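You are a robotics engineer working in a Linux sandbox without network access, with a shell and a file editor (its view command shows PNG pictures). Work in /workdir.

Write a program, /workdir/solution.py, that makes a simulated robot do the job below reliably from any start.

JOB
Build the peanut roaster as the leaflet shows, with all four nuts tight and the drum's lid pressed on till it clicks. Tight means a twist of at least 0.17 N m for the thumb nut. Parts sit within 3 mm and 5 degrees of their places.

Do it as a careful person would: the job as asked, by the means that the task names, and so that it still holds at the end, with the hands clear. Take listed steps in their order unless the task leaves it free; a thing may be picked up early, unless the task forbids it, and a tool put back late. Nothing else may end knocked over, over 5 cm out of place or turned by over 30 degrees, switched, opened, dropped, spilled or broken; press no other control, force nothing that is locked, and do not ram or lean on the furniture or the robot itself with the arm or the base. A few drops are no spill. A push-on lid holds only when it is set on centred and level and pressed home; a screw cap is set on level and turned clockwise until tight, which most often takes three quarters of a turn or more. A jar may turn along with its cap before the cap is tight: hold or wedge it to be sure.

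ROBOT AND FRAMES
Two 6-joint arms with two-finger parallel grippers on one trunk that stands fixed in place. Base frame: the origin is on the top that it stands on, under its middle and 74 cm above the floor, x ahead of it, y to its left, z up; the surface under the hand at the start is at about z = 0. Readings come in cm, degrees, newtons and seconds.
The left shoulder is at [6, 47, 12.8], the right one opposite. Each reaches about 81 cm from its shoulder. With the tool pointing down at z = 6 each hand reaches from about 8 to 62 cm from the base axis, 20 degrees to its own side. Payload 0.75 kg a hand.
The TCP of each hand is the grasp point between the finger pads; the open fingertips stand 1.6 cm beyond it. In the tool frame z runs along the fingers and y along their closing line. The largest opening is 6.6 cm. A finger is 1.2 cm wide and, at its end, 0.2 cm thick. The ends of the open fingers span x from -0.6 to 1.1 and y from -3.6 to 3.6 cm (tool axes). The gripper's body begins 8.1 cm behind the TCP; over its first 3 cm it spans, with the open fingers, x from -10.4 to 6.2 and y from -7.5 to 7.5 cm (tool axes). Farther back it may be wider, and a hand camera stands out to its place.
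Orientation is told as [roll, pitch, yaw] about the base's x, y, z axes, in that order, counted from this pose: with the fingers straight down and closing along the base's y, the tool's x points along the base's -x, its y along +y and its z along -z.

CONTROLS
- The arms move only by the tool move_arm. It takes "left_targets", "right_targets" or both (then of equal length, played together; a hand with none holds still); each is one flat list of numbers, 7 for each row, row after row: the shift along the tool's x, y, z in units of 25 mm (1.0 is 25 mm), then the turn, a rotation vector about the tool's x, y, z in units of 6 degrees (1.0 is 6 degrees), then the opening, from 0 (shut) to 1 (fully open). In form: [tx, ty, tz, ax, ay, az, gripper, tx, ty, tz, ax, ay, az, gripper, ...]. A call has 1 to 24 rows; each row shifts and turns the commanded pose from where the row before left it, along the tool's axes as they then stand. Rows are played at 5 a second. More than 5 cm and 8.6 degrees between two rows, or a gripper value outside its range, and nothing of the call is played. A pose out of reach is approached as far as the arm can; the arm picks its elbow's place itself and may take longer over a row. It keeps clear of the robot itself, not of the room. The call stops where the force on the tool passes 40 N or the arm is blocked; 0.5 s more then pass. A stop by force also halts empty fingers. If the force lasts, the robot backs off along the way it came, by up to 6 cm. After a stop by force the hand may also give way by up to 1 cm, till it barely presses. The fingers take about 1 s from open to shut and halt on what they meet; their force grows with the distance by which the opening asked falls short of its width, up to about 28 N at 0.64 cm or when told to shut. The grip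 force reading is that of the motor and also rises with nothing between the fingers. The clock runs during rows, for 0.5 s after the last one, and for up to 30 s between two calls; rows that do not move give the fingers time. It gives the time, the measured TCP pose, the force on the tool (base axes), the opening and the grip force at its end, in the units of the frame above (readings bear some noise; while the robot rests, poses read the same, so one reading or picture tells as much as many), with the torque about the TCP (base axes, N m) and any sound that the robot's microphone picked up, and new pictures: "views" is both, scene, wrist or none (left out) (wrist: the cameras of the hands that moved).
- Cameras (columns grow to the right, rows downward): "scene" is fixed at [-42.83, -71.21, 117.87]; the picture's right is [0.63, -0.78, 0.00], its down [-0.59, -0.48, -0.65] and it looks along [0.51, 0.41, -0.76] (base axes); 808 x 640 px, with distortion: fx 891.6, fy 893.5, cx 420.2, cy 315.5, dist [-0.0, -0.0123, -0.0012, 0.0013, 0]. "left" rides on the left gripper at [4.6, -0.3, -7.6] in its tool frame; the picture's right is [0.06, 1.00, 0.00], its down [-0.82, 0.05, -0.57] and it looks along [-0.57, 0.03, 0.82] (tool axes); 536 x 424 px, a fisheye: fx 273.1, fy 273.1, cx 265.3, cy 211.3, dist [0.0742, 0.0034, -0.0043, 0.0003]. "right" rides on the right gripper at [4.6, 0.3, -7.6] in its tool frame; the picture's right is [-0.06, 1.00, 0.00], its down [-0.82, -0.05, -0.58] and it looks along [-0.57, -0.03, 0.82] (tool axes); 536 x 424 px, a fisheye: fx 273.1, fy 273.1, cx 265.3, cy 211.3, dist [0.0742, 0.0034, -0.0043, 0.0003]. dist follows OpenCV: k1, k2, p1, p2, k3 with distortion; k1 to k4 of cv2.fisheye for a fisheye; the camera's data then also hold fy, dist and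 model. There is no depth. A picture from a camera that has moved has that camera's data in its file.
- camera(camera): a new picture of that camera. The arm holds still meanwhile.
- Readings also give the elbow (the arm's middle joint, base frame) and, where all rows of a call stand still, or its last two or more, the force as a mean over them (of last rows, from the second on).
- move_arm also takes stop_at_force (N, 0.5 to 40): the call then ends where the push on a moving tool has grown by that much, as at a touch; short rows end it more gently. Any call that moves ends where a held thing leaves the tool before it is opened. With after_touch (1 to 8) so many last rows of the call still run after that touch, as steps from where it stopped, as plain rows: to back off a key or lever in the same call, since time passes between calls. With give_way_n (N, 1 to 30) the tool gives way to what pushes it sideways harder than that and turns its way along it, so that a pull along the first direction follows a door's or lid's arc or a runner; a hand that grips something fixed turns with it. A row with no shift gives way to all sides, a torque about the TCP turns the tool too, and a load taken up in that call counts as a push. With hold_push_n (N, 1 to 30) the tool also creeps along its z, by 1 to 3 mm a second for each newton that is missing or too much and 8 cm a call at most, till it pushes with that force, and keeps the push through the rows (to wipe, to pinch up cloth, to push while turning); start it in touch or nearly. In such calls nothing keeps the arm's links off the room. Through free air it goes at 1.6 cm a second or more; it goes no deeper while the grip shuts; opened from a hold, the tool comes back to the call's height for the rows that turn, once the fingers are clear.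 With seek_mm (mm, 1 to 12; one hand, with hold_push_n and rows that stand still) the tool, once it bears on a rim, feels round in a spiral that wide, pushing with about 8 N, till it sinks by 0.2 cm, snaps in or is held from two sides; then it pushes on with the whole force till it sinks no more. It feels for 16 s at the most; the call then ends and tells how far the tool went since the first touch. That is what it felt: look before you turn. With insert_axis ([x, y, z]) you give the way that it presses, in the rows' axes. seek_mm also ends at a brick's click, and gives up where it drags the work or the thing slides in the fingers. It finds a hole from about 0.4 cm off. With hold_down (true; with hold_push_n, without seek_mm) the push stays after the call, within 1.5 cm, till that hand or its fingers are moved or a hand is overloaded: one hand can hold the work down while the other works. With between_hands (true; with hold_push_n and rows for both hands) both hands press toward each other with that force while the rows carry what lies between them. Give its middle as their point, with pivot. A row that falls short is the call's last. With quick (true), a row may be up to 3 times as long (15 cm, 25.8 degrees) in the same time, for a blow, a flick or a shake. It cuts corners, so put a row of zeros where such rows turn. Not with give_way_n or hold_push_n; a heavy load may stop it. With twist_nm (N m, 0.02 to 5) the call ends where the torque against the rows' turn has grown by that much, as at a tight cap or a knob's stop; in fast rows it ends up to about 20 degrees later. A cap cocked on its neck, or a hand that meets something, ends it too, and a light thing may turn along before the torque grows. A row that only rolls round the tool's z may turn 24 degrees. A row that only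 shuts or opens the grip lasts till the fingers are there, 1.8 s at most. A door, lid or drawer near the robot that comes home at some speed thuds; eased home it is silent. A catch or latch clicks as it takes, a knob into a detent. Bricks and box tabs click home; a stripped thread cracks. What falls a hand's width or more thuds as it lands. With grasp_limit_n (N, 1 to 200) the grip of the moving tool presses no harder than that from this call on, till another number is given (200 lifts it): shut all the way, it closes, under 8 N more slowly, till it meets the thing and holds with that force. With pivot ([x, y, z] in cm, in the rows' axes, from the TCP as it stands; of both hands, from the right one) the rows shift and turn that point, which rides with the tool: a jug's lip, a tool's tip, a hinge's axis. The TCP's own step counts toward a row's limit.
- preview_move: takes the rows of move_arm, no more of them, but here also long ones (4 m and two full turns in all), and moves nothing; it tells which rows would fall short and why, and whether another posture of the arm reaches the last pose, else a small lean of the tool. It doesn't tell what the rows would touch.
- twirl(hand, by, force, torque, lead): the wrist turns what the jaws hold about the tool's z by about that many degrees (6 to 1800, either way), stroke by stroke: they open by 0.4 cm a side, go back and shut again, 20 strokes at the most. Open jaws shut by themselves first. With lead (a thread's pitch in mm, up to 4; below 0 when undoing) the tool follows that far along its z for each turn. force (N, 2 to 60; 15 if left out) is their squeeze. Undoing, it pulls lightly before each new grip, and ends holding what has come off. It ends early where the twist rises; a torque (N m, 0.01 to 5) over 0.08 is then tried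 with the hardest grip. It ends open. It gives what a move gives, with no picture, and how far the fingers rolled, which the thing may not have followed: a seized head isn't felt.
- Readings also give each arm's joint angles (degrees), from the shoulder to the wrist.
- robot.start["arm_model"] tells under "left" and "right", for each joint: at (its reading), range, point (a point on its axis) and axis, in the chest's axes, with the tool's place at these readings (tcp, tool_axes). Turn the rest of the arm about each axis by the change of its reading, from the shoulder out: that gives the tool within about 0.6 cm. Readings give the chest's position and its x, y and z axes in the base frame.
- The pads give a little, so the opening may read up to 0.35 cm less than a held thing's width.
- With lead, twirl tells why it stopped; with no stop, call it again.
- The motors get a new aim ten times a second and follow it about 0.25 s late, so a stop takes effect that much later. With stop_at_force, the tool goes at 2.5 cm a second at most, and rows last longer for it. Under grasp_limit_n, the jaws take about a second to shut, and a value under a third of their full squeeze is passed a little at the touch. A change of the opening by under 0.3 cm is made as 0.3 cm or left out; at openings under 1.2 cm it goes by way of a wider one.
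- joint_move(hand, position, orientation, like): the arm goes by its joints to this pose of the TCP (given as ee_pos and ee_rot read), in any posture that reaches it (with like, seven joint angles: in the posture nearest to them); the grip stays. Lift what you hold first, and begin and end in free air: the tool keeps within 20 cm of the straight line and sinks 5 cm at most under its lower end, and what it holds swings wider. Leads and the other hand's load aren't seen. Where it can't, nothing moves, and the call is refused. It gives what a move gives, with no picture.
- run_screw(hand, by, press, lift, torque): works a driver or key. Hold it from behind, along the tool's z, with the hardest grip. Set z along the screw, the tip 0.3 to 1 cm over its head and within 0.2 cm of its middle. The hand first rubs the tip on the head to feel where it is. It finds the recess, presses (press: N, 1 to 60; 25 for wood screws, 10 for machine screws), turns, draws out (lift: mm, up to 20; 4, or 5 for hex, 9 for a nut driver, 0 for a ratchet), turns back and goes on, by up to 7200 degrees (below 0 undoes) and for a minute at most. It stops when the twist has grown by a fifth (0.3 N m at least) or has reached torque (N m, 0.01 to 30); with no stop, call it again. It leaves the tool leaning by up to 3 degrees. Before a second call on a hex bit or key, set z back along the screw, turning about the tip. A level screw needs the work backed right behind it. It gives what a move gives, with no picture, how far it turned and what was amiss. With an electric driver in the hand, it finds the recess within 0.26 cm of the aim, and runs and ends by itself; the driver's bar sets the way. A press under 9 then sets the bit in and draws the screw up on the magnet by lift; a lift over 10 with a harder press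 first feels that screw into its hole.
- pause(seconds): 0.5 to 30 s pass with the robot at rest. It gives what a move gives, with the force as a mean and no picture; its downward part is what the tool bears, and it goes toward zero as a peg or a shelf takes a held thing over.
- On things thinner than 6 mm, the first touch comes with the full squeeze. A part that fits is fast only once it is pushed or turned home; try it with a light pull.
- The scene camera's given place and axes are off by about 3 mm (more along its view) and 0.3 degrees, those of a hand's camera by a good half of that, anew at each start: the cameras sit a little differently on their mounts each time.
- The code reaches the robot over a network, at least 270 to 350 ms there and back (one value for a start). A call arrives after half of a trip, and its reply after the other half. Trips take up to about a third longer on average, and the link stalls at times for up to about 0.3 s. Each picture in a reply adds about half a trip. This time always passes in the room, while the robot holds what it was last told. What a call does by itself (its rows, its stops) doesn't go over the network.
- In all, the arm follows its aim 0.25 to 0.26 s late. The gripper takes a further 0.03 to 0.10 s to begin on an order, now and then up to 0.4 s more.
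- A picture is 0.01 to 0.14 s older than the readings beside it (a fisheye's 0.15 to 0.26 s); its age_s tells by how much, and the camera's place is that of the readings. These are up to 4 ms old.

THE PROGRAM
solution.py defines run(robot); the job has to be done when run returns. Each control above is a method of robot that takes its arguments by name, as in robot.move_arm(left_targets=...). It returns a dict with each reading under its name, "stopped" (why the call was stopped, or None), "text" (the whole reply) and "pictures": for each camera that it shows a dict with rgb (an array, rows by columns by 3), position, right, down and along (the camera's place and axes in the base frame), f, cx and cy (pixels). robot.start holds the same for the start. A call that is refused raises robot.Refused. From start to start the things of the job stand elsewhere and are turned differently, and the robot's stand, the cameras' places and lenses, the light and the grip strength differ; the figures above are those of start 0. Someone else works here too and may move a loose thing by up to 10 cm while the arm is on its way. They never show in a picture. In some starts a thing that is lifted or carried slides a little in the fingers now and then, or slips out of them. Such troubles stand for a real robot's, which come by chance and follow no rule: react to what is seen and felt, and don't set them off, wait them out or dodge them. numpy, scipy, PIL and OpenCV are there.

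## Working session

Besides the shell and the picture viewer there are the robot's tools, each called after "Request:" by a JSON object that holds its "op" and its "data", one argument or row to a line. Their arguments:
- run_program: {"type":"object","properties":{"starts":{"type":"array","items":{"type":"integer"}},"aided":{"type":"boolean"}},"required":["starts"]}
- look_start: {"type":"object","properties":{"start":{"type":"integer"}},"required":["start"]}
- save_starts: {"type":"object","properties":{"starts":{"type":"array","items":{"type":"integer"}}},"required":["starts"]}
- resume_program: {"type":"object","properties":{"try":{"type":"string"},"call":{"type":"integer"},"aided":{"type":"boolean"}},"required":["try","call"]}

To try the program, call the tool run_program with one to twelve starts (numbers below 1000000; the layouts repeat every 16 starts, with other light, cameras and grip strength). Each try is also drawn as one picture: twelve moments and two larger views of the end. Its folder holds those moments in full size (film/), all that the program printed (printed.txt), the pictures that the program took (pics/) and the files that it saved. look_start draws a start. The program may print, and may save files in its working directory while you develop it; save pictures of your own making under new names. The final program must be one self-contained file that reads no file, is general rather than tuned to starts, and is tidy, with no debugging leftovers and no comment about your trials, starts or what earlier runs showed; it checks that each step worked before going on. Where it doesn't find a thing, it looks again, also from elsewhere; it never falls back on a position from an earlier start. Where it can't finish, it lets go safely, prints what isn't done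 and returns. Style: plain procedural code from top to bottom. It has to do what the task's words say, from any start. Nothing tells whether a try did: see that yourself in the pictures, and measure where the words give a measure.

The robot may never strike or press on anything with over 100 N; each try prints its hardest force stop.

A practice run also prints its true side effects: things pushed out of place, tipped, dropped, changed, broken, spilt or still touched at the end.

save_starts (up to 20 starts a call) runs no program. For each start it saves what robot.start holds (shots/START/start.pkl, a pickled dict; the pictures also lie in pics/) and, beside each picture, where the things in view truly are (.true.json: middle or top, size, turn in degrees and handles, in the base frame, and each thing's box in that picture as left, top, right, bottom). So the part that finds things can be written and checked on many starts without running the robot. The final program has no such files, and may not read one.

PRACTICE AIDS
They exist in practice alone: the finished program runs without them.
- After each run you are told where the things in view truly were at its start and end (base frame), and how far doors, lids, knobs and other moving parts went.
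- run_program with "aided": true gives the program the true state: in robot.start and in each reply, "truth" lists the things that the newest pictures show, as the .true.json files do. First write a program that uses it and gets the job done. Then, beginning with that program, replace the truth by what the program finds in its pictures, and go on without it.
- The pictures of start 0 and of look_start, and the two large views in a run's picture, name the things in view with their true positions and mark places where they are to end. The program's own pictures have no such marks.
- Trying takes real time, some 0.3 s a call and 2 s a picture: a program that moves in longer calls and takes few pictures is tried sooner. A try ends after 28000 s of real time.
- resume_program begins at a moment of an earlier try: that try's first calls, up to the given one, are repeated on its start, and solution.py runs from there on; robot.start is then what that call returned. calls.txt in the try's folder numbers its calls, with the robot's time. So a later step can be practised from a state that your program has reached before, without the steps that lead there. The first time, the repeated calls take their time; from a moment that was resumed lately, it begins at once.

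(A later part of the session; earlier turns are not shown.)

```bash
cd /workdir && cat src/a_geom.py src/b_models.py src/c_kin.py
```

```text
import cv2
import numpy as np
from scipy.optimize import least_squares
from scipy.spatial import ConvexHull
from scipy.spatial.transform import Rotation

# ---------------------------------------------------------------- poses
# Lengths are in cm, angles in degrees, poses are 4 x 4 matrices.

UP = np.array([0.0, 0.0, 1.0])
inv = np.linalg.inv
norm = np.linalg.norm


def pose(place=(0, 0, 0), turn=None):
    result = np.eye(4)
    result[:3, 3] = place
    if turn is not None:
        result[:3, :3] = turn
    return result


def shift(x=0.0, y=0.0, z=0.0):
    return pose((x, y, z))


def spin(x=0.0, y=0.0, z=0.0):
    """The turn by a rotation vector."""
    return pose(turn=cv2.Rodrigues(np.radians([x, y, z]))[0])


def step_pose(step):
    """The pose for six numbers: a shift and a rotation vector."""
    return pose(step[:3], cv2.Rodrigues(np.radians(step[3:6]))[0])


def pose_step(frame):
    return np.r_[frame[:3, 3], Rotation.from_matrix(frame[:3, :3]).as_rotvec(degrees=True)]


def apply(frame, points):
    return np.asarray(points, float) @ frame[:3, :3].T + frame[:3, 3]


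def unit(vectors):
    return vectors / np.maximum(norm(vectors, axis=-1, keepdims=True), 1e-9)


def heading(vector):
    return np.degrees(np.arctan2(vector[1], vector[0]))


def angle_between(a, b):
    return np.degrees(np.arccos(np.clip(unit(a) @ unit(b), -1, 1)))


def wrap(angle, period=360.0):
    return (angle + period / 2) % period - period / 2


# ---------------------------------------------------------------- shapes
# A shape is a union of convex solids, with sample points along its edges.


def box(x0, x1, y0, y1, z0, z1):
    return np.array([[x, y, z] for x in (x0, x1) for y in (y0, y1) for z in (z0, z1)], float)


def circle(radius, at, axis=2, centre=(0, 0), sides=32):
    angles = np.arange(sides) * 2 * np.pi / sides
    flat = np.c_[centre[0] + radius * np.cos(angles), centre[1] + radius * np.sin(angles)]
    return np.insert(flat, axis, at, axis=1)


def lathe(profile, axis=2, centre=(0, 0), sides=32):
    """A round solid from (radius, place along the axis) pairs."""
    return np.vstack([circle(radius, at, axis, centre, sides) for radius, at in profile])


def extrude(outline, lo, hi, axis):
    flat = np.array(outline, float)
    return np.vstack([np.insert(flat, axis, at, axis=1) for at in (lo, hi)])


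def rounded_slab(x, y, height, radius):
    """A slab of half sizes x and y whose level edges are rounded."""
    layers = []
    for angle in np.radians(np.arange(0, 91, 15)):
        inset, rise = radius * (1 - np.cos(angle)), radius * (1 - np.sin(angle))
        layers.append(box(inset - x, x - inset, inset - y, y - inset, rise, height - rise))
    return np.vstack(layers)


def mirrored(solids, axes):
    for axis in axes:
        solids = solids + [solid * np.where(np.arange(3) == axis, -1, 1) for solid in solids]
    return solids


def depth_outside(shape, points):
    """How far each point lies outside the shape (below 0: inside)."""
    beyond = points @ shape["planes"][:, :3].T + shape["planes"][:, 3]
    return np.maximum.reduceat(beyond, shape["firsts"], axis=1).min(axis=1)


def extent_of(corners):
    lo, hi = corners.min(axis=0), corners.max(axis=0)
    return {"corners": corners, "middle": (lo + hi) / 2, "radius": norm(corners - (lo + hi) / 2, axis=1).max(),
            "bounds": box(*np.c_[lo, hi].ravel())}


def make_shape(solids, marks=(), spacing=0.25):
    """marks are closed outlines drawn on a face, such as the rims of holes: (points, normal)."""
    planes, firsts, edges, offset = [], [], [], 0
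    for points in solids:
        hull = ConvexHull(points)
        firsts.append(sum(map(len, planes)))
        planes.append(np.unique(np.round(hull.equations, 5) + 0.0, axis=0))
        for face, others in enumerate(hull.neighbors):
            for other in others[others > face]:
                one, two = hull.equations[face, :3], hull.equations[other, :3]
                if one @ two < 0.9995:
                    a, b = np.intersect1d(hull.simplices[face], hull.simplices[other])
                    edges.append((a + offset, b + offset, one, two, one @ two > 0.955))
        offset += len(points)
    for points, normal in marks:
        count = len(points)
        edges += [(offset + i, offset + (i + 1) % count, normal, normal, False) for i in range(count)]
        offset += count
    corners = np.vstack(list(solids) + [points for points, _ in marks])
    rows = []
    for a, b, one, two, smooth in edges:
        length = norm(corners[b] - corners[a])
        count = max(1, int(round(length / spacing)))
        rows += [(a, b, (i + 0.5) / count, *one, *two, smooth, length / count) for i in range(count)]
    rows = np.array(rows, float)
    a, b = corners[rows[:, 0].astype(int)], corners[rows[:, 1].astype(int)]
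    points, one, two = a + rows[:, 2:3] * (b - a), rows[:, 3:6], rows[:, 6:9]
    shape = dict(extent_of(np.vstack(solids)), planes=np.vstack(planes), firsts=np.array(firsts),
                 splits=np.cumsum([len(solid) for solid in solids])[:-1])
    out, flush = np.zeros(len(points), bool), np.zeros(len(points), bool)
    for face, other in ((one, two), (two, one)):
        onward = unit(other - face * np.sum(face * other, axis=1, keepdims=True))
        bare = depth_outside(shape, points - 0.02 * onward + 0.005 * face) > 0
        under, over = (depth_outside(shape, points + 0.02 * onward + rise * face) < 0 for rise in (-0.002, 0.005))
        out |= bare
        flush |= bare & under & ~over & (norm(face - other, axis=1) > 0.31)
    keep = out & ~flush
    shape.update(points=points[keep], along=unit(b - a)[keep], one=one[keep], two=two[keep],
                 smooth=rows[keep, 9] > 0, length=rows[keep, 10])
    skin = np.vstack([shape["corners"], shape["points"]])
    shape["skin"] = skin[np.unique(np.round(skin / 0.4), axis=0, return_index=True)[1]]
    return shape


def joined(members):
    """One shape made of (shape, pose) pairs."""
    whole = extent_of(np.vstack([apply(frame, shape["corners"]) for shape, frame in members]))
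    for key in ("points", "skin"):
        whole[key] = np.vstack([apply(frame, shape[key]) for shape, frame in members])
    for key in ("along", "one", "two"):
        whole[key] = np.vstack([shape[key] @ frame[:3, :3].T for shape, frame in members])
    for key in ("smooth", "length"):
        whole[key] = np.concatenate([shape[key] for shape, _ in members])
    starts = np.cumsum([0] + [len(shape["planes"]) for shape, _ in members])
    whole["firsts"] = np.concatenate([shape["firsts"] + start for (shape, _), start in zip(members, starts)])
    whole["planes"] = np.vstack([shape["planes"] @ inv(frame) for shape, frame in members])
    return whole


def with_edges(shape, keep):
    """The shape with only some of its edge samples."""
    return dict(shape, **{key: shape[key][keep] for key in ("points", "along", "one", "two", "smooth", "length")})


def hidden_by(shape, points, eye, margin):
    """Which points the shape, grown by margin, hides from the eye (all in the shape's frame)."""
    planes = shape["planes"].astype(np.float32)
    start = points.astype(np.float32) @ planes[:, :3].T + (planes[:, 3] - np.float32(margin))
    end = (planes[:, :3] @ eye + planes[:, 3] - margin).astype(np.float32)
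    cross = start / np.where(np.abs(start - end) < 1e-6, np.float32(1e-6), start - end)
    enter = np.where(start > 0, np.where(end > 0, np.float32(2), cross), np.float32(0))
    leave = np.where((end > 0) & (start <= 0), cross, np.float32(1))
    firsts = shape["firsts"]
    return (np.maximum.reduceat(enter, firsts, axis=1) < np.minimum.reduceat(leave, firsts, axis=1)).any(axis=1)


def body(shape, frame):
    """A shape at a pose, with the box round it."""
    corners = apply(frame, shape["bounds"])
    return shape, frame, corners.min(axis=0), corners.max(axis=0)


def clearance(bodies, others, enough):
    """About the least distance between two sets of bodies, up to enough; below 0 where they overlap."""
    least, lows, highs = enough, np.array([two[2] for two in others]), np.array([two[3] for two in others])
    for one in bodies:
        for number in np.nonzero(np.all((one[2] < highs + enough) & (lows < one[3] + enough), axis=1))[0]:
            for probe, solid in ((one, others[number]), (others[number], one)):
                points = apply(inv(solid[1]) @ probe[1], probe[0]["skin"])
                points = points[np.all((points > solid[0]["bounds"][0] - least) & (points < solid[0]["bounds"][-1] + least), axis=1)]
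                if len(points):
                    least = min(least, depth_outside(solid[0], points).min())
            if least < 0:
                return least
    return least


def project(lens, points):
    """Pixels of points given in the camera's frame."""
    x, y, z = points[..., 0], points[..., 1], points[..., 2]
    k = lens["dist"]
    if lens["model"] == "fisheye":
        radius = np.maximum(np.hypot(x, y), 1e-9)
        theta = np.arctan2(radius, z)
        t2 = np.minimum(theta * theta, 2.0)
        scale = theta * (1 + t2 * (k[0] + t2 * (k[1] + t2 * (k[2] + t2 * k[3])))) / radius
        u, v = x * scale, y * scale
    else:
        z = np.maximum(z, 1e-3)
        x, y = x / z, y / z
        r2 = np.minimum(x * x + y * y, 1.0)
        scale = 1 + r2 * (k[0] + r2 * (k[1] + r2 * k[4]))
        u = x * scale + 2 * k[2] * x * y + k[3] * (r2 + 2 * x * x)
        v = y * scale + k[2] * (r2 + 2 * y * y) + 2 * k[3] * x * y
    return np.stack([lens["f"] * u + lens["cx"], lens["fy"] * v + lens["cy"]], axis=-1)


def rays_of(lens, pixels):
    """Unit rays, in the camera's frame, through pixels."""
    matrix = np.array([[lens["f"], 0, lens["cx"]], [0, lens["fy"], lens["cy"]], [0, 0, 1]])
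    undistort = cv2.fisheye.undistortPoints if lens["model"] == "fisheye" else cv2.undistortPoints
    flat = undistort(np.array(pixels, float).reshape(-1, 1, 2), matrix, np.array(lens["dist"], float)).reshape(-1, 2)
    return unit(np.c_[flat, np.ones(len(flat))])


# ---------------------------------------------------------------- the parts
# Each part's frame has its origin under the middle, x along its length and z up.
# The drum's origin is on its axis, with the crank toward +x and the neck up.

POST_X, POST_Y = 8.8, 5.8
RACK_SLOTS = (("long", 6, 12.1), ("long", 6, 8.3), ("short", 7, 4.5), ("short", 7, 0.7))


def base_shape():
    x, y = POST_X, POST_Y
    post = [box(x - 0.88, x + 0.88, y + 0.2, y + 0.88, 1, 6.2), box(x + 0.2, x + 0.88, y - 0.88, y + 0.88, 1, 6.2),
            box(x - 0.88, x - 0.2, y - 0.88, y - 0.2, 1, 6.2), box(x - 0.4, x + 0.88, y - 0.4, y + 0.88, 1, 6.2),
            lathe([(0.3, 6.2), (0.3, 8.0), (0.2, 8.2)], centre=(x, y), sides=24)]
    ribs = mirrored([box(-4.47, 4.47, 4.52, 4.82, 1, 1.3)], [1]) + mirrored([box(7.37, 7.67, -2.47, 2.47, 1, 1.3)], [0])
    return make_shape([rounded_slab(10.5, 7.5, 1.0, 0.35)] + mirrored(post, [0, 1]) + ribs)


def pan_shape():
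    cuts = [-7.25] + [x + side * 0.48 for x in (-4.8, -1.6, 1.6, 4.8) for side in (-1, 1)] + [7.25]
    wall = [box(-7.25, 7.25, 4.11, 4.4, 0.38, 1.38)]
    wall += [box(a, b, 4.11, 4.4, 1.38, 2) for a, b in zip(cuts[::2], cuts[1::2])]
    end = box(6.96, 7.25, -4.11, 4.11, 0.38, 2)
    return make_shape([box(-7.25, 7.25, -4.4, 4.4, 0, 0.38)] + mirrored(wall, [1]) + mirrored([end], [0]))


def bar_shape():
    return make_shape([box(-5, 5, -0.4, 0.4, 0.42, 2), box(-3.9, 3.9, -0.4, 0.4, 0, 0.42)], spacing=0.2)


def panel_shape(half, holes):
    rims = [(circle(0.28, side * 0.15, 1, (2.0 * i - holes + 1, 2.37), 12), np.array([0.0, side, 0.0]))
            for side in (-1, 1) for i in range(holes)]
    return make_shape([box(-half, half, -0.15, 0.15, 0, 5.1)], rims, 0.2)


def bridge_shape():
    prong = extrude([(1.16, 3.77), (2.07, 3.77), (2.07, 6), (1.16, 6)], -0.68, 0.68, 1)
    rims = [(circle(0.355, z, 2, (x, 0), 16), UP * way) for x in (-POST_Y, POST_Y) for z, way in ((0, -1), (0.75, 1))]
    solids = [box(-6.8, 6.8, -1, 1, 0, 0.75), box(-2.07, 2.07, -0.68, 0.68, 0.75, 3.77)] + mirrored([prong], [0])
    return make_shape(solids, rims, 0.2)


def bearing_shape():
    def prong(width, lo, hi):
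        return extrude([(0.555, 0), (width, 0), (width, 2.8), (0.905, 2.8), (0.555, 1.97)], lo, hi, 1)

    prongs = mirrored([prong(1.1, -0.78, 0.78)] + mirrored([prong(1.6, 0.78, 1.1)], [1]), [0])
    return make_shape([box(-0.555, 0.555, -1.1, 1.1, 0, 0.78)] + prongs, spacing=0.12)


def nut_shape():
    rims = [(circle(0.35, 1.5, sides=20), UP), (circle(0.35, 0, sides=20), -UP)]
    return make_shape([lathe([(1.14, 0.45), (1.14, 1.5)], sides=48), lathe([(0.7, 0), (0.7, 0.45)])], rims, 0.12)


def lid_shape():
    knob = lathe([(0.7, 1.07), (0.7, 2.4), (0.55, 2.6)], sides=24)
    return make_shape([lathe([(2.31, 0), (2.31, 1.07)], sides=64), knob], spacing=0.15)


def drum_shape():
    ends = mirrored([lathe([(4.3, 6.13), (4.3, 6.47)], 0, sides=48), lathe([(0.91, 6.47), (0.91, 7.38)], 0, sides=24)], [0])
    handle = lathe([(0.83, 11.6), (0.83, 16.2), (0.58, 16.63), (0.23, 16.8)], 0, (0, -5.41), 24)
    solids = [lathe([(4.21, -6.13), (4.21, 6.13)], 0, sides=48), lathe([(0.4, -10.6), (0.4, 11.05)], 0, sides=24),
              lathe([(2.03, 3), (2.03, 5.9)], sides=48), box(11.05, 11.6, -0.77, 0.77, -6.3, 0.67), handle]
    return make_shape(solids + ends, [(circle(1.81, 5.9, sides=48), UP)])


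def cradle_board_shape():
    pegs = [lathe([(0.28, 1), (0.28, 1.9)], centre=(-11.1, 12.15 - 5.62 * i), sides=8) for i in range(4)]
    forks = [box(x0, x1, y - 0.5, y + 0.5, 1, top) for y in (-5.5, 11.45)
             for x0, x1, top in ((9.0, 9.9, 8.6), (9.9, 11.1, 7.4), (11.1, 12.0, 8.6))]
    return make_shape([box(-15, 15, -15, 15, 0, 1)] + pegs + forks, spacing=0.4)


def rack_board_shape():
    jaws = [(x, 11.2 - 3.8 * i, 0.45, 1.6) for x in (-12.1, -6.5) for i in range(4)]
    jaws += [(x + end * {"long": 6.1, "short": 3.3}[kind], y, 0.2, 2.2) for kind, x, y in RACK_SLOTS for end in (-1, 1)]
    blocks = [box(x - 0.5, x + 0.5, y + side * gap, y + side * (gap + 0.5), 1, top) for x, y, gap, top in jaws for side in (-1, 1)]
    return make_shape([box(-15, 15, -13.45, 13.45, 0, 1)] + blocks, spacing=0.4)


SHAPES = {"base": base_shape(), "pan": pan_shape(), "bar": bar_shape(), "long": panel_shape(8.35, 7),
          "short": panel_shape(5.35, 4), "bridge": bridge_shape(), "bearing": bearing_shape(),
          "nut": nut_shape(), "lid": lid_shape(), "drum": drum_shape(),
          "cradle": cradle_board_shape(), "rack": rack_board_shape(),
          "leaflet": make_shape([extrude([(0, 0.1), (14.2, 26.2), (14.4, 26.1), (0.2, 0)], -21, 21, 1)], spacing=1)}


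# ---------------------------------------------------------------- the gripper and the room

FINGER = [np.array([[x, y, 1.5 - back] for back in (0, 5.6) for x in (0.89 + 0.186 * back, -0.11 - 0.369 * back)
                    for y in (0.104 * back - 0.02, 0.14 + 0.464 * back)]),
          extrude([(-2.2, -4.1), (1.9, -4.1), (2.6, -6), (-2.45, -5.9), (-2.3, -8.1), (2.3, -8.1)], 0.4, 2.9, 1),
          lathe([(0.85, 0.4), (0.85, 2.6)], 1, (2.25, -5.5), 8)]
FINGERS = {side: make_shape([solid * [1, side, 1] for solid in FINGER]) for side in (-1, 1)}
OPEN_BLADES = make_shape(mirrored([FINGER[0] + [0, 3.3, 0]], [1]), spacing=0.12)
OPEN_TIPS = with_edges(OPEN_BLADES, OPEN_BLADES["points"][:, 2] > -3)
PALM = make_shape([box(-2.6, 2.6, -7.5, 7.5, -11.2, -8.1), box(-10.4, -2.6, -2.4, 2.4, -13.5, -8.1),
                   box(2.6, 6.2, -1.6, 1.6, -10.5, -6.8), box(-3.2, 3.2, -3.5, 3.5, -23, -11.2)], spacing=1)
UPPER_LINK = make_shape([box(-8, -3.5, -3.2, 3.2, 10, 32), box(-3.5, 2.5, -4.5, 4.5, 27, 33)], spacing=2)
FORE_LINK = make_shape([box(-2.5, 2.5, -4, 4, 0, 30)], spacing=2)
ARM_FOOT = make_shape([lathe([(10.8, 0), (10.8, 1.2)], sides=12), lathe([(7.6, 1.2), (7.6, 8)], sides=12),
                       lathe([(6, 8), (6, 16)], sides=12)], spacing=1)
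TABLE = make_shape([box(-30, 90, -90, 90, -20, 0)], spacing=200)
WALL = make_shape([box(-30, 90, 0, 20, 0, 90)], spacing=200)
BACK_WALL = make_shape([box(73, 90, -90, 90, 0, 90)], spacing=200)
POLE = make_shape([lathe([(6, 0), (6, 70)], sides=8)], spacing=2)


# ---------------------------------------------------------------- the arms
# Joint angles are: waist, shoulder, elbow, forearm roll, wrist pitch, wrist roll, with the signs of the right arm.

HANDS = ("left", "right")
SHOULDERS = {"left": np.array([6.0, 47.0, 12.8]), "right": np.array([6.0, -47.0, 12.8])}
UPPER_ARM, FOREARM, HAND, ELBOW_SET = 30.585, 30.0, 19.97, 11.23
JOINT_LOW = np.array([-170.0, -70.0, 26.0, -170.0, 12.0, -170.0])
JOINT_HIGH = np.array([170.0, 67.0, 160.0, 170.0, 122.0, 170.0])
DOWN = np.diag([-1.0, 1.0, -1.0])


def joint_frames(hand, q):
    """The frame after each joint, and last that of the tool."""
    frames = [pose(SHOULDERS[hand]) @ spin(z=q[0])]
    for link in (spin(y=q[1] + ELBOW_SET), shift(z=UPPER_ARM) @ spin(y=q[2] - ELBOW_SET), spin(z=q[3]),
                 shift(z=FOREARM) @ spin(y=q[4]), spin(z=q[5]), shift(z=HAND)):
        frames.append(frames[-1] @ link)
    return frames


def tool_at(hand, q):
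    return joint_frames(hand, q)[-1]


def joints_for(hand, tools):
    """The joint angles for one tool pose or many; the elbow reads straight where a pose is out of reach."""
    wrist = tools[..., :3, 3] - HAND * tools[..., :3, 2] - SHOULDERS[hand]
    x, y, z = wrist[..., 0], wrist[..., 1], wrist[..., 2]
    waist = np.arctan2(y, x)
    bend = np.arccos(np.clip((x * x + y * y + z * z - UPPER_ARM ** 2 - FOREARM ** 2) / (2 * UPPER_ARM * FOREARM), -1, 1))
    lean = np.arctan2(np.hypot(x, y), z) - np.arctan2(FOREARM * np.sin(bend), UPPER_ARM + FOREARM * np.cos(bend))
    forearm = Rotation.from_euler("ZY", np.stack([waist, lean + bend], axis=-1)).as_matrix()
    rest = np.swapaxes(forearm, -1, -2) @ tools[..., :3, :3]
    angles = [waist, lean, bend, np.arctan2(rest[..., 1, 2], rest[..., 0, 2]),
              np.arccos(np.clip(rest[..., 2, 2], -1, 1)), np.arctan2(rest[..., 2, 1], -rest[..., 2, 0])]
    return np.degrees(np.stack(angles, axis=-1)) + [0, -ELBOW_SET, ELBOW_SET, 0, 0, 0]


def within_reach(q):
    return np.all((q > JOINT_LOW) & (q < JOINT_HIGH), axis=-1)


def read_tool(reply, hand):
    return pose(reply[hand + "_ee_pos"], Rotation.from_euler("xyz", reply[hand + "_ee_rot"], degrees=True).as_matrix() @ DOWN)


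def camera_pose(picture):
    u, _, vt = np.linalg.svd(np.c_[picture["right"], picture["down"], picture["along"]])
    return pose(picture["position"], u @ vt)


def arm_errors(hand, numbers):
    """An arm's errors from 18 numbers: those of its six readings, of its footing and of its gripper's seat."""
    return {"numbers": numbers, "readings": numbers[:6], "gripper": step_pose(numbers[12:]),
            "footing": shift(*SHOULDERS[hand]) @ step_pose(numbers[6:12]) @ shift(*-SHOULDERS[hand])}


def true_tool(errors, hand, q):
    """Where the tool truly is at the joint readings q."""
    return errors["footing"] @ tool_at(hand, q + errors["readings"]) @ errors["gripper"]


def readings_for(errors, hand, tools):
    """The joint readings at which the tool truly has these poses."""
    return joints_for(hand, inv(errors["footing"]) @ tools @ inv(errors["gripper"])) - errors["readings"]


def finger_frames(tool, opening):
    return [(FINGERS[side], tool @ shift(y=side * opening / 2)) for side in (-1, 1)]


def hand_bodies(tool, opening):
    return [body(*finger) for finger in finger_frames(tool, opening)] + [body(PALM, tool)]


def link_bodies(hand, q):
    frames = joint_frames(hand, q)
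    return [body(UPPER_LINK, frames[1]), body(FORE_LINK, frames[3])]
```

```bash
cd /workdir && cat src/d_see.py src/e_move.py
```

```text
# ---------------------------------------------------------------- fitting shapes to pictures
# A view holds a picture, its lens, the camera's pose and the shapes of the robot in front of it.

BORDER = 100


def make_view(picture):
    tone = np.sqrt(picture["rgb"].astype(np.float32) / 255 + 0.02)
    return {"lens": picture, "tone": cv2.GaussianBlur(tone, (0, 0), 0.6)}


def pixels_of(view, points):
    return project(view["lens"], apply(inv(view["camera"]), points))


def in_picture(view, pixels, border=4):
    height, width = view["tone"].shape[:2]
    return np.all((pixels > border) & (pixels < [width - 1 - border, height - 1 - border]), axis=-1)


def unhidden(view, points, blockers, margin=0.04):
    """Which points neither the robot nor the blockers, pairs of shape and pose, hide."""
    free = np.ones(len(points), bool)
    for (shape, frame), grow in [(item, 0.08) for item in view["robot"]] + [(item, margin) for item in blockers]:
        local, eye = apply(inv(frame), points), apply(inv(frame), view["camera"][:3, 3])
        rays = local - eye
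        nearest = eye + rays * np.clip(rays @ (shape["middle"] - eye) / np.sum(rays * rays, axis=1), 0, 1)[:, None]
        near = np.nonzero(free & (norm(nearest - shape["middle"], axis=1) < shape["radius"] + grow))[0]
        if len(near):
            free[near] = ~hidden_by(shape, local[near], eye, grow)
    return free


def visible_edges(view, shape, frame, blockers=(), most=3000):
    """The numbers of the shape's edge samples that show in the view, thinned to about so many at most."""
    eye = apply(inv(frame), view["camera"][:3, 3])
    sight = eye - shape["points"]
    one, two = np.sum(shape["one"] * sight, axis=1) > 0, np.sum(shape["two"] * sight, axis=1) > 0
    seen = np.nonzero(np.where(shape["smooth"], one != two, one | two))[0]
    seen = seen[in_picture(view, pixels_of(view, apply(frame, shape["points"][seen])))]
    seen = seen[::max(1, len(seen) // most)]
    seen = seen[unhidden(view, apply(frame, shape["points"][seen]), blockers)]
    return seen[~hidden_by(shape, shape["points"][seen], eye, -0.012)]


def edge_lines(view, shape, frame, seen):
    """Pixels, normals and lengths in the picture of edge samples."""
    pixels = pixels_of(view, apply(frame, shape["points"][seen]))
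    run = (pixels_of(view, apply(frame, shape["points"][seen] + 0.01 * shape["along"][seen])) - pixels) / 0.01
    return pixels, unit(run)[:, ::-1] * [-1, 1], norm(run, axis=1) * shape["length"][seen]


def match_edges(view, pixels, normals, spread):
    """How far along each normal the likeliest edge of the picture lies, and how sure that is."""
    steps = np.arange(-np.ceil(2.5 * spread) - 1, np.ceil(2.5 * spread) + 1.1, 0.5)
    profile = 0
    for aside in (-1, 0, 1):
        where = (pixels + aside * normals[:, ::-1] * [-1, 1])[:, None] + steps[None, :, None] * normals[:, None]
        profile = profile + cv2.remap(view["tone"], where.astype(np.float32), None, cv2.INTER_CUBIC, borderMode=cv2.BORDER_REPLICATE) / 3
    slope = norm(profile[:, 2:] - profile[:, :-2], axis=2)
    before, here, after = slope[:, :-2], slope[:, 1:-1], slope[:, 2:]
    peak = (here > before) & (here >= after) & (here > 0.01)
    offsets = steps[2:-2] + 0.25 * peak * (before - after) / np.minimum(before - 2 * here + after, -1e-9)
    merit = peak * here ** 1.5 / (here ** 1.5 + 0.05 ** 1.5) * np.exp(-0.5 * (offsets / spread) ** 2)
    best = np.arange(len(pixels)), merit.argmax(axis=1)
    return offsets[best], merit[best]


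def fit_shape(views, shape, frame, doubt, blockers=(), spreads=(4, 3, 2, 1.5, 1, 1), prior=None, axes=np.eye(3)):
    """Move the shape till its edges lie on those of the views.

    doubt says how far it may be from the prior pose, in cm and degrees along and about the axes.
    Gives the pose, how well its edges were found, the length of edge in view and the information on the pose.
    """
    prior = frame if prior is None else prior
    axes = np.kron(np.eye(2), axes.T @ prior[:3, :3])
    firmness = axes.T @ np.diag(1 / np.array(doubt, float) ** 2) @ axes
    nudges = [step_pose(row) for row in np.diag([0.001] * 3 + [0.01] * 3)]
    for turn, spread in enumerate(spreads):
        slopes, misses, merits, lengths = [np.zeros((0, 6))], [[]], [[]], [[]]
        if turn % 2 == 0:
            shown = [visible_edges(view, shape, frame, blockers) for view in views]
        for view, seen in zip(views, shown):
            if len(seen):
                pixels, normals, length = edge_lines(view, shape, frame, seen)
                offsets, merit = match_edges(view, pixels, normals, spread)
                moved = pixels_of(view, np.array([apply(frame @ nudge, shape["points"][seen]) for nudge in nudges]))
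                slopes.append(np.sum((moved - pixels) * normals, axis=2).T / ([0.001] * 3 + [0.01] * 3))
                misses.append(offsets), merits.append(merit), lengths.append(np.minimum(length, 6))
        slopes, misses, merits, lengths = (np.concatenate(rows) for rows in (slopes, misses, merits, lengths))
        step, off = np.zeros(6), pose_step(inv(prior) @ frame)
        for _ in range(5):
            weights = merits * lengths / (1 + (2 * (misses - slopes @ step) / spread) ** 2) / (4 * spread)
            information = (slopes.T * weights) @ slopes
            step = np.linalg.solve(information + firmness, (slopes.T * weights) @ misses - firmness @ off)
        frame = frame @ step_pose(step)
    return {"pose": frame, "score": merits @ lengths / (lengths.sum() + 20), "length": lengths.sum(), "information": information}


def silhouette(view, shape, frame):
    """The shape's outline filled in, as a mask of the view."""
    mask = np.zeros(view["tone"].shape[:2], np.uint8)
    pixels = np.round(pixels_of(view, apply(frame, shape["corners"])) * 8).clip(-3e4, 3e4).astype(np.int32)
    for solid in np.split(pixels, shape["splits"]):
        cv2.fillConvexPoly(mask, cv2.convexHull(solid), 1, shift=3)
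    return mask


def grown(mask, pixels):
    return cv2.dilate(mask, np.ones((2 * pixels + 1, 2 * pixels + 1), np.uint8))


def edge_maps(view):
    """For eight directions, how much of an edge across that direction each pixel shows, with a blank border."""
    if "maps" not in view:
        tone = cv2.GaussianBlur(view["tone"], (0, 0), 0.8)
        dx, dy = cv2.Sobel(tone, -1, 1, 0) / 4, cv2.Sobel(tone, -1, 0, 1) / 4
        slopes = [norm(np.float32(np.cos(angle)) * dx + np.float32(np.sin(angle)) * dy, axis=2) for angle in np.arange(8) * np.pi / 8]
        clear = [np.maximum(slopes[k] - 1.5 * slopes[k - 4], 0) for k in range(8)]
        maps = np.array([cv2.GaussianBlur(255 * edge / (edge + 0.04), (0, 0), 1.2) for edge in clear], np.uint8)
        view["maps"] = np.pad(maps, ((0, 0), (BORDER, BORDER), (BORDER, BORDER)))
    return view["maps"]


def slide_merits(view, shape, frame, reach, colour=None, blockers=()):
    """How well the shape fits when slid across the picture by up to reach pixels, and how much of it shows.

    colour is a map of the picture, from -1 where it has not the shape's colour to 1 where it has.
    """
    seen = visible_edges(view, shape, frame, blockers, most=200)
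    if len(seen) < 5:
        return np.zeros((2 * reach + 1, 2 * reach + 1), np.float32), 1e-6
    pixels, normals, lengths = edge_lines(view, shape, frame, seen)
    ways = np.round(np.arctan2(normals[:, 1], normals[:, 0]) / np.pi * 8).astype(int) % 8
    x, y = np.round(pixels).astype(int).T + BORDER - reach
    windows = np.lib.stride_tricks.sliding_window_view(edge_maps(view), (2 * reach + 1, 2 * reach + 1), axis=(1, 2))
    merits = np.einsum("i,ijk", (lengths / lengths.sum() / 255).astype(np.float32), windows[ways, y, x])
    if colour is not None:
        inside = silhouette(view, shape, frame)
        left, top, width, height = np.add(cv2.boundingRect(inside), [BORDER - 4, BORDER - 4, 8, 8])
        inside = np.pad(inside, BORDER)[top:top + height, left:left + width]
        ring = grown(inside, 4) - grown(inside, 1)
        stencil = (inside / max(inside.sum(), 1) - 0.5 * ring / max(ring.sum(), 1)).astype(np.float32)
        around = cv2.getRectSubPix(colour, (width + 2 * reach, height + 2 * reach), (left + width / 2 - 0.5 - BORDER, top + height / 2 - 0.5 - BORDER))
        merits += 0.1 * cv2.matchTemplate(around, stencil, cv2.TM_CCORR)
    return merits, lengths.mean() * len(seen)


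def slide_shape(view, shape, frame, reach, colour=None):
    """Slide the shape across one picture to where it fits best; gives the merit and the pose."""
    merits, _ = slide_merits(view, shape, frame, reach, colour)
    down, right = np.unravel_index(merits.argmax(), merits.shape)
    start, end = rays_of(view["lens"], pixels_of(view, apply(frame, shape["middle"])) + [[0, 0], [right - reach, down - reach]])
    swing = view["camera"] @ spin(*np.degrees(np.cross(start, end))) @ inv(view["camera"])
    return merits.max(), swing @ frame


def slide_jointly(views, maps, shape, frame, reach, rises, blockers=()):
    """Shift the shape by up to reach cm along the table, and by one of the rises, to where it fits all views best."""
    steps = np.arange(-reach, reach + 0.01, max(0.12, reach / 40))
    shifts = np.stack(np.meshgrid(steps, steps, rises, indexing="ij"), axis=-1).reshape(len(steps), -1, 3)
    total, weights = 0, 0
    for view, colour in zip(views, maps):
        centre, *nudged = pixels_of(view, apply(frame, shape["middle"]) + np.vstack([np.zeros(3), np.eye(3) * 0.1]))
        slides = shifts @ ((nudged - centre) * 10)
        span = int(min(np.abs(slides).max() + 1, BORDER))
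        merits, length = slide_merits(view, shape, frame, span, colour, blockers)
        total = total + length ** 0.5 * cv2.remap(merits, (slides + span).astype(np.float32), None, cv2.INTER_LINEAR)
        weights += length ** 0.5
    return total.max() / weights, shift(*shifts[np.unravel_index(total.argmax(), total.shape)]) @ frame


# ---------------------------------------------------------------- moving and looking

OPEN = 6.6
ROW_UNITS = np.array([2.5, 2.5, 2.5, 6.0, 6.0, 6.0])
JOINT_AXES = (2, 1, 1, 2, 1, 2)
LINK_WEIGHTS = ((1, 0.8, 20.0), (3, 0.7, 18.0), (5, 0.9, 9.0))
JOINT_GIVE = np.array([0.0, 0.014, 0.011, 0.07, 0.07, 0.0])
JOINT_DRAG = np.array([0.07, 0.3, 0.3, 0.15, 0.2, 0.2])
SIGNS = {"left": np.array([-1, 1, 1, -1, 1, -1]), "right": np.ones(6)}

ROBOT = {"heard": ""}
ARMS = {}
WORLD = {"things": [], "edge": 57.0}


class Trouble(Exception):
    """A step did not work."""


def connect(robot):
    ROBOT.update(link=robot, reply=robot.start)
    for hand in HANDS:
        tool, lens = read_tool(robot.start, hand), robot.start["pictures"][hand]
        mount = inv(tool) @ camera_pose(lens)
        ARMS[hand] = {"aim": joints_for(hand, tool), "opening": OPEN, "errors": arm_errors(hand, np.zeros(18)),
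                      "held": None, "told mount": mount, "mount": mount, "way": np.zeros(6), "lag": np.zeros(6), "astray": False,
                      "optics": make_view(lens)}


def call(name, **arguments):
    ROBOT["reply"] = getattr(ROBOT["link"], name)(**arguments)
    ROBOT["heard"] += "".join(line for line in ROBOT["reply"]["text"].split("\n") if line.startswith("heard"))
    return ROBOT["reply"]


def read_joints(hand):
    return joints_for(hand, read_tool(ROBOT["reply"], hand))


def tool_now(hand):
    return true_tool(ARMS[hand]["errors"], hand, read_joints(hand))


def width_now(hand):
    return ROBOT["reply"][hand + "_grip_width"]


def joints_to(hand, tools):
    return readings_for(ARMS[hand]["errors"], hand, tools)


def aim_view(view):
    """Give the view the camera's pose and the parts of the robot in sight, as they follow from its joint readings."""
    view.update(robot=[], covered={})
    for hand, (q, width) in view["postures"].items():
        tool = true_tool(ARMS[hand]["errors"], hand, q)
        view["robot"] += finger_frames(tool, width)
        if hand == view["hand"]:
            view.update(tool=tool, camera=tool @ ARMS[hand]["mount"])
        elif view["hand"] is None or norm(tool[:3, 3] - tool_at(view["hand"], view["postures"][view["hand"]][0])[:3, 3]) < 40:
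            view["robot"] += [(PALM, tool)] + [link[:2] for link in link_bodies(hand, q) if view["hand"] is None]
    return view


def view_from(hand, picture):
    postures = {each: (read_joints(each), width_now(each)) for each in HANDS}
    if hand:
        postures[hand] = joints_for(hand, camera_pose(picture) @ inv(ARMS[hand]["told mount"])), width_now(hand)
    camera = None if hand else WORLD.get("scene", camera_pose(picture))
    return aim_view(dict(make_view(picture), hand=hand, postures=postures, camera=camera))


def look(hand):
    """A new view from the hand's camera, or with None from the scene camera."""
    return view_from(hand, ROBOT["link"].camera(camera=hand or "scene")["pictures"][hand or "scene"])


def droop(hand, q, way):
    """How far the joints come to rest from their aim, under their load and after turning this way."""
    frames = joint_frames(hand, q)
    load = np.zeros(6)
    for link, weight, reach in LINK_WEIGHTS:
        centre = frames[link][:3, 3] + reach * frames[link][:3, 2]
        for joint in range(link + 1):
            arm, axis = centre - frames[joint][:3, 3], frames[joint][:3, JOINT_AXES[joint]]
            load[joint] += weight * (arm[0] * axis[1] - arm[1] * axis[0])
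    sag = JOINT_GIVE * load
    return sag - (JOINT_DRAG + 0.4 * np.abs(sag)) * way


def short_rows(hand, start, corners, stride=4.6, turn=8.3):
    """Joint poses through the corners that lie no more than a row apart."""
    rows = []
    for corner in corners:
        count = 1
        while True:
            steps = [start + (corner - start) * i / count for i in range(count + 1)]
            tools = [tool_at(hand, q) for q in steps]
            moves = np.array([pose_step(inv(a) @ b) for a, b in zip(tools, tools[1:])])
            excess = max(norm(moves[:, :3], axis=1).max() / stride, norm(moves[:, 3:], axis=1).max() / turn)
            if excess <= 1:
                break
            count = max(count + 1, int(count * excess))
        rows += steps[1:]
        start = corner
    return rows


def drive(paths, stride=4.6, **options):
    """Send each hand in paths through its joint aims; tells whether they all ran without a stop."""
    paths = {hand: short_rows(hand, ARMS[hand]["aim"], corners, stride, min(8.3, 4 * stride)) for hand, corners in paths.items()}
    count = max(map(len, paths.values()))
    for first in range(0, count, 24):
        targets = {}
        for hand, path in paths.items():
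            arm, rows = ARMS[hand], []
            for q in (path + path[-1:] * count)[first:min(first + 24, count)]:
                rows += [*(pose_step(inv(tool_at(hand, arm["aim"])) @ tool_at(hand, q)) / ROW_UNITS), arm["opening"] / OPEN]
                arm["aim"] = q
            targets[hand + "_targets"] = [float(number) for number in rows]
        reply = call("move_arm", views="none", **targets, **options)
        if reply["stopped"] or "out of reach" in reply["text"]:
            for hand in paths:
                lose_aim(hand)
            return False
    return True


def lose_aim(hand):
    """Note that the robot has changed the arm's aim by itself."""
    ARMS[hand].update(aim=read_joints(hand), astray=True, lag=np.zeros(6))


def regain_aim(hand):
    """Set the arm's aim anew, to where it stands in free air."""
    arm, q = ARMS[hand], read_joints(hand)
    aim = q - droop(hand, q, np.zeros(6))
    tool = tool_at(hand, aim)
    call("joint_move", hand=hand, position=tool[:3, 3].tolist(), like=ROBOT["reply"][hand + "_joint angles"],
         orientation=Rotation.from_matrix(tool[:3, :3] @ DOWN).as_euler("xyz", degrees=True).tolist())
    arm.update(aim=aim, astray=False)


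def move(hand, corners, stride=4.6, learnt=True, **options):
    """Take the arm through these joint readings, allowing for its droop and, if learnt, for how it lagged at its last rest."""
    arm, last, aims = ARMS[hand], read_joints(hand), []
    for q in corners:
        arm["way"] = np.where(np.abs(q - last) > 0.1, np.sign(q - last), arm["way"])
        aims.append(q - droop(hand, q, arm["way"]) - learnt * arm["lag"])
        last = q
    return drive({hand: aims}, stride, **options)


def learn_lag(hand, share=1.0):
    """Note how far the arm, at rest in free air, stands from where its droop would have it."""
    arm, q = ARMS[hand], read_joints(hand)
    arm["lag"] = arm["lag"] + share * (q - arm["aim"] - droop(hand, q, arm["way"]) - arm["lag"])


def line(hand, start, end, step=1.5):
    """Joint readings that take the tool straight from one pose to another."""
    change = pose_step(inv(start) @ end)
    count = int(max(norm(change[:3]) / step, norm(change[3:]) / 8)) + 1
    corners = joints_to(hand, np.array([start @ step_pose(change * (i + 1) / count) for i in range(count)]))
    if not np.all((corners > JOINT_LOW - 8) & (corners < JOINT_HIGH + 3)):
        raise Trouble("out of the %s arm's reach" % hand)
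    return list(corners)


def set_fingers(hand, opening):
    ARMS[hand]["opening"] = float(np.clip(opening, 0, OPEN))
    return drive({hand: [ARMS[hand]["aim"]]})
```

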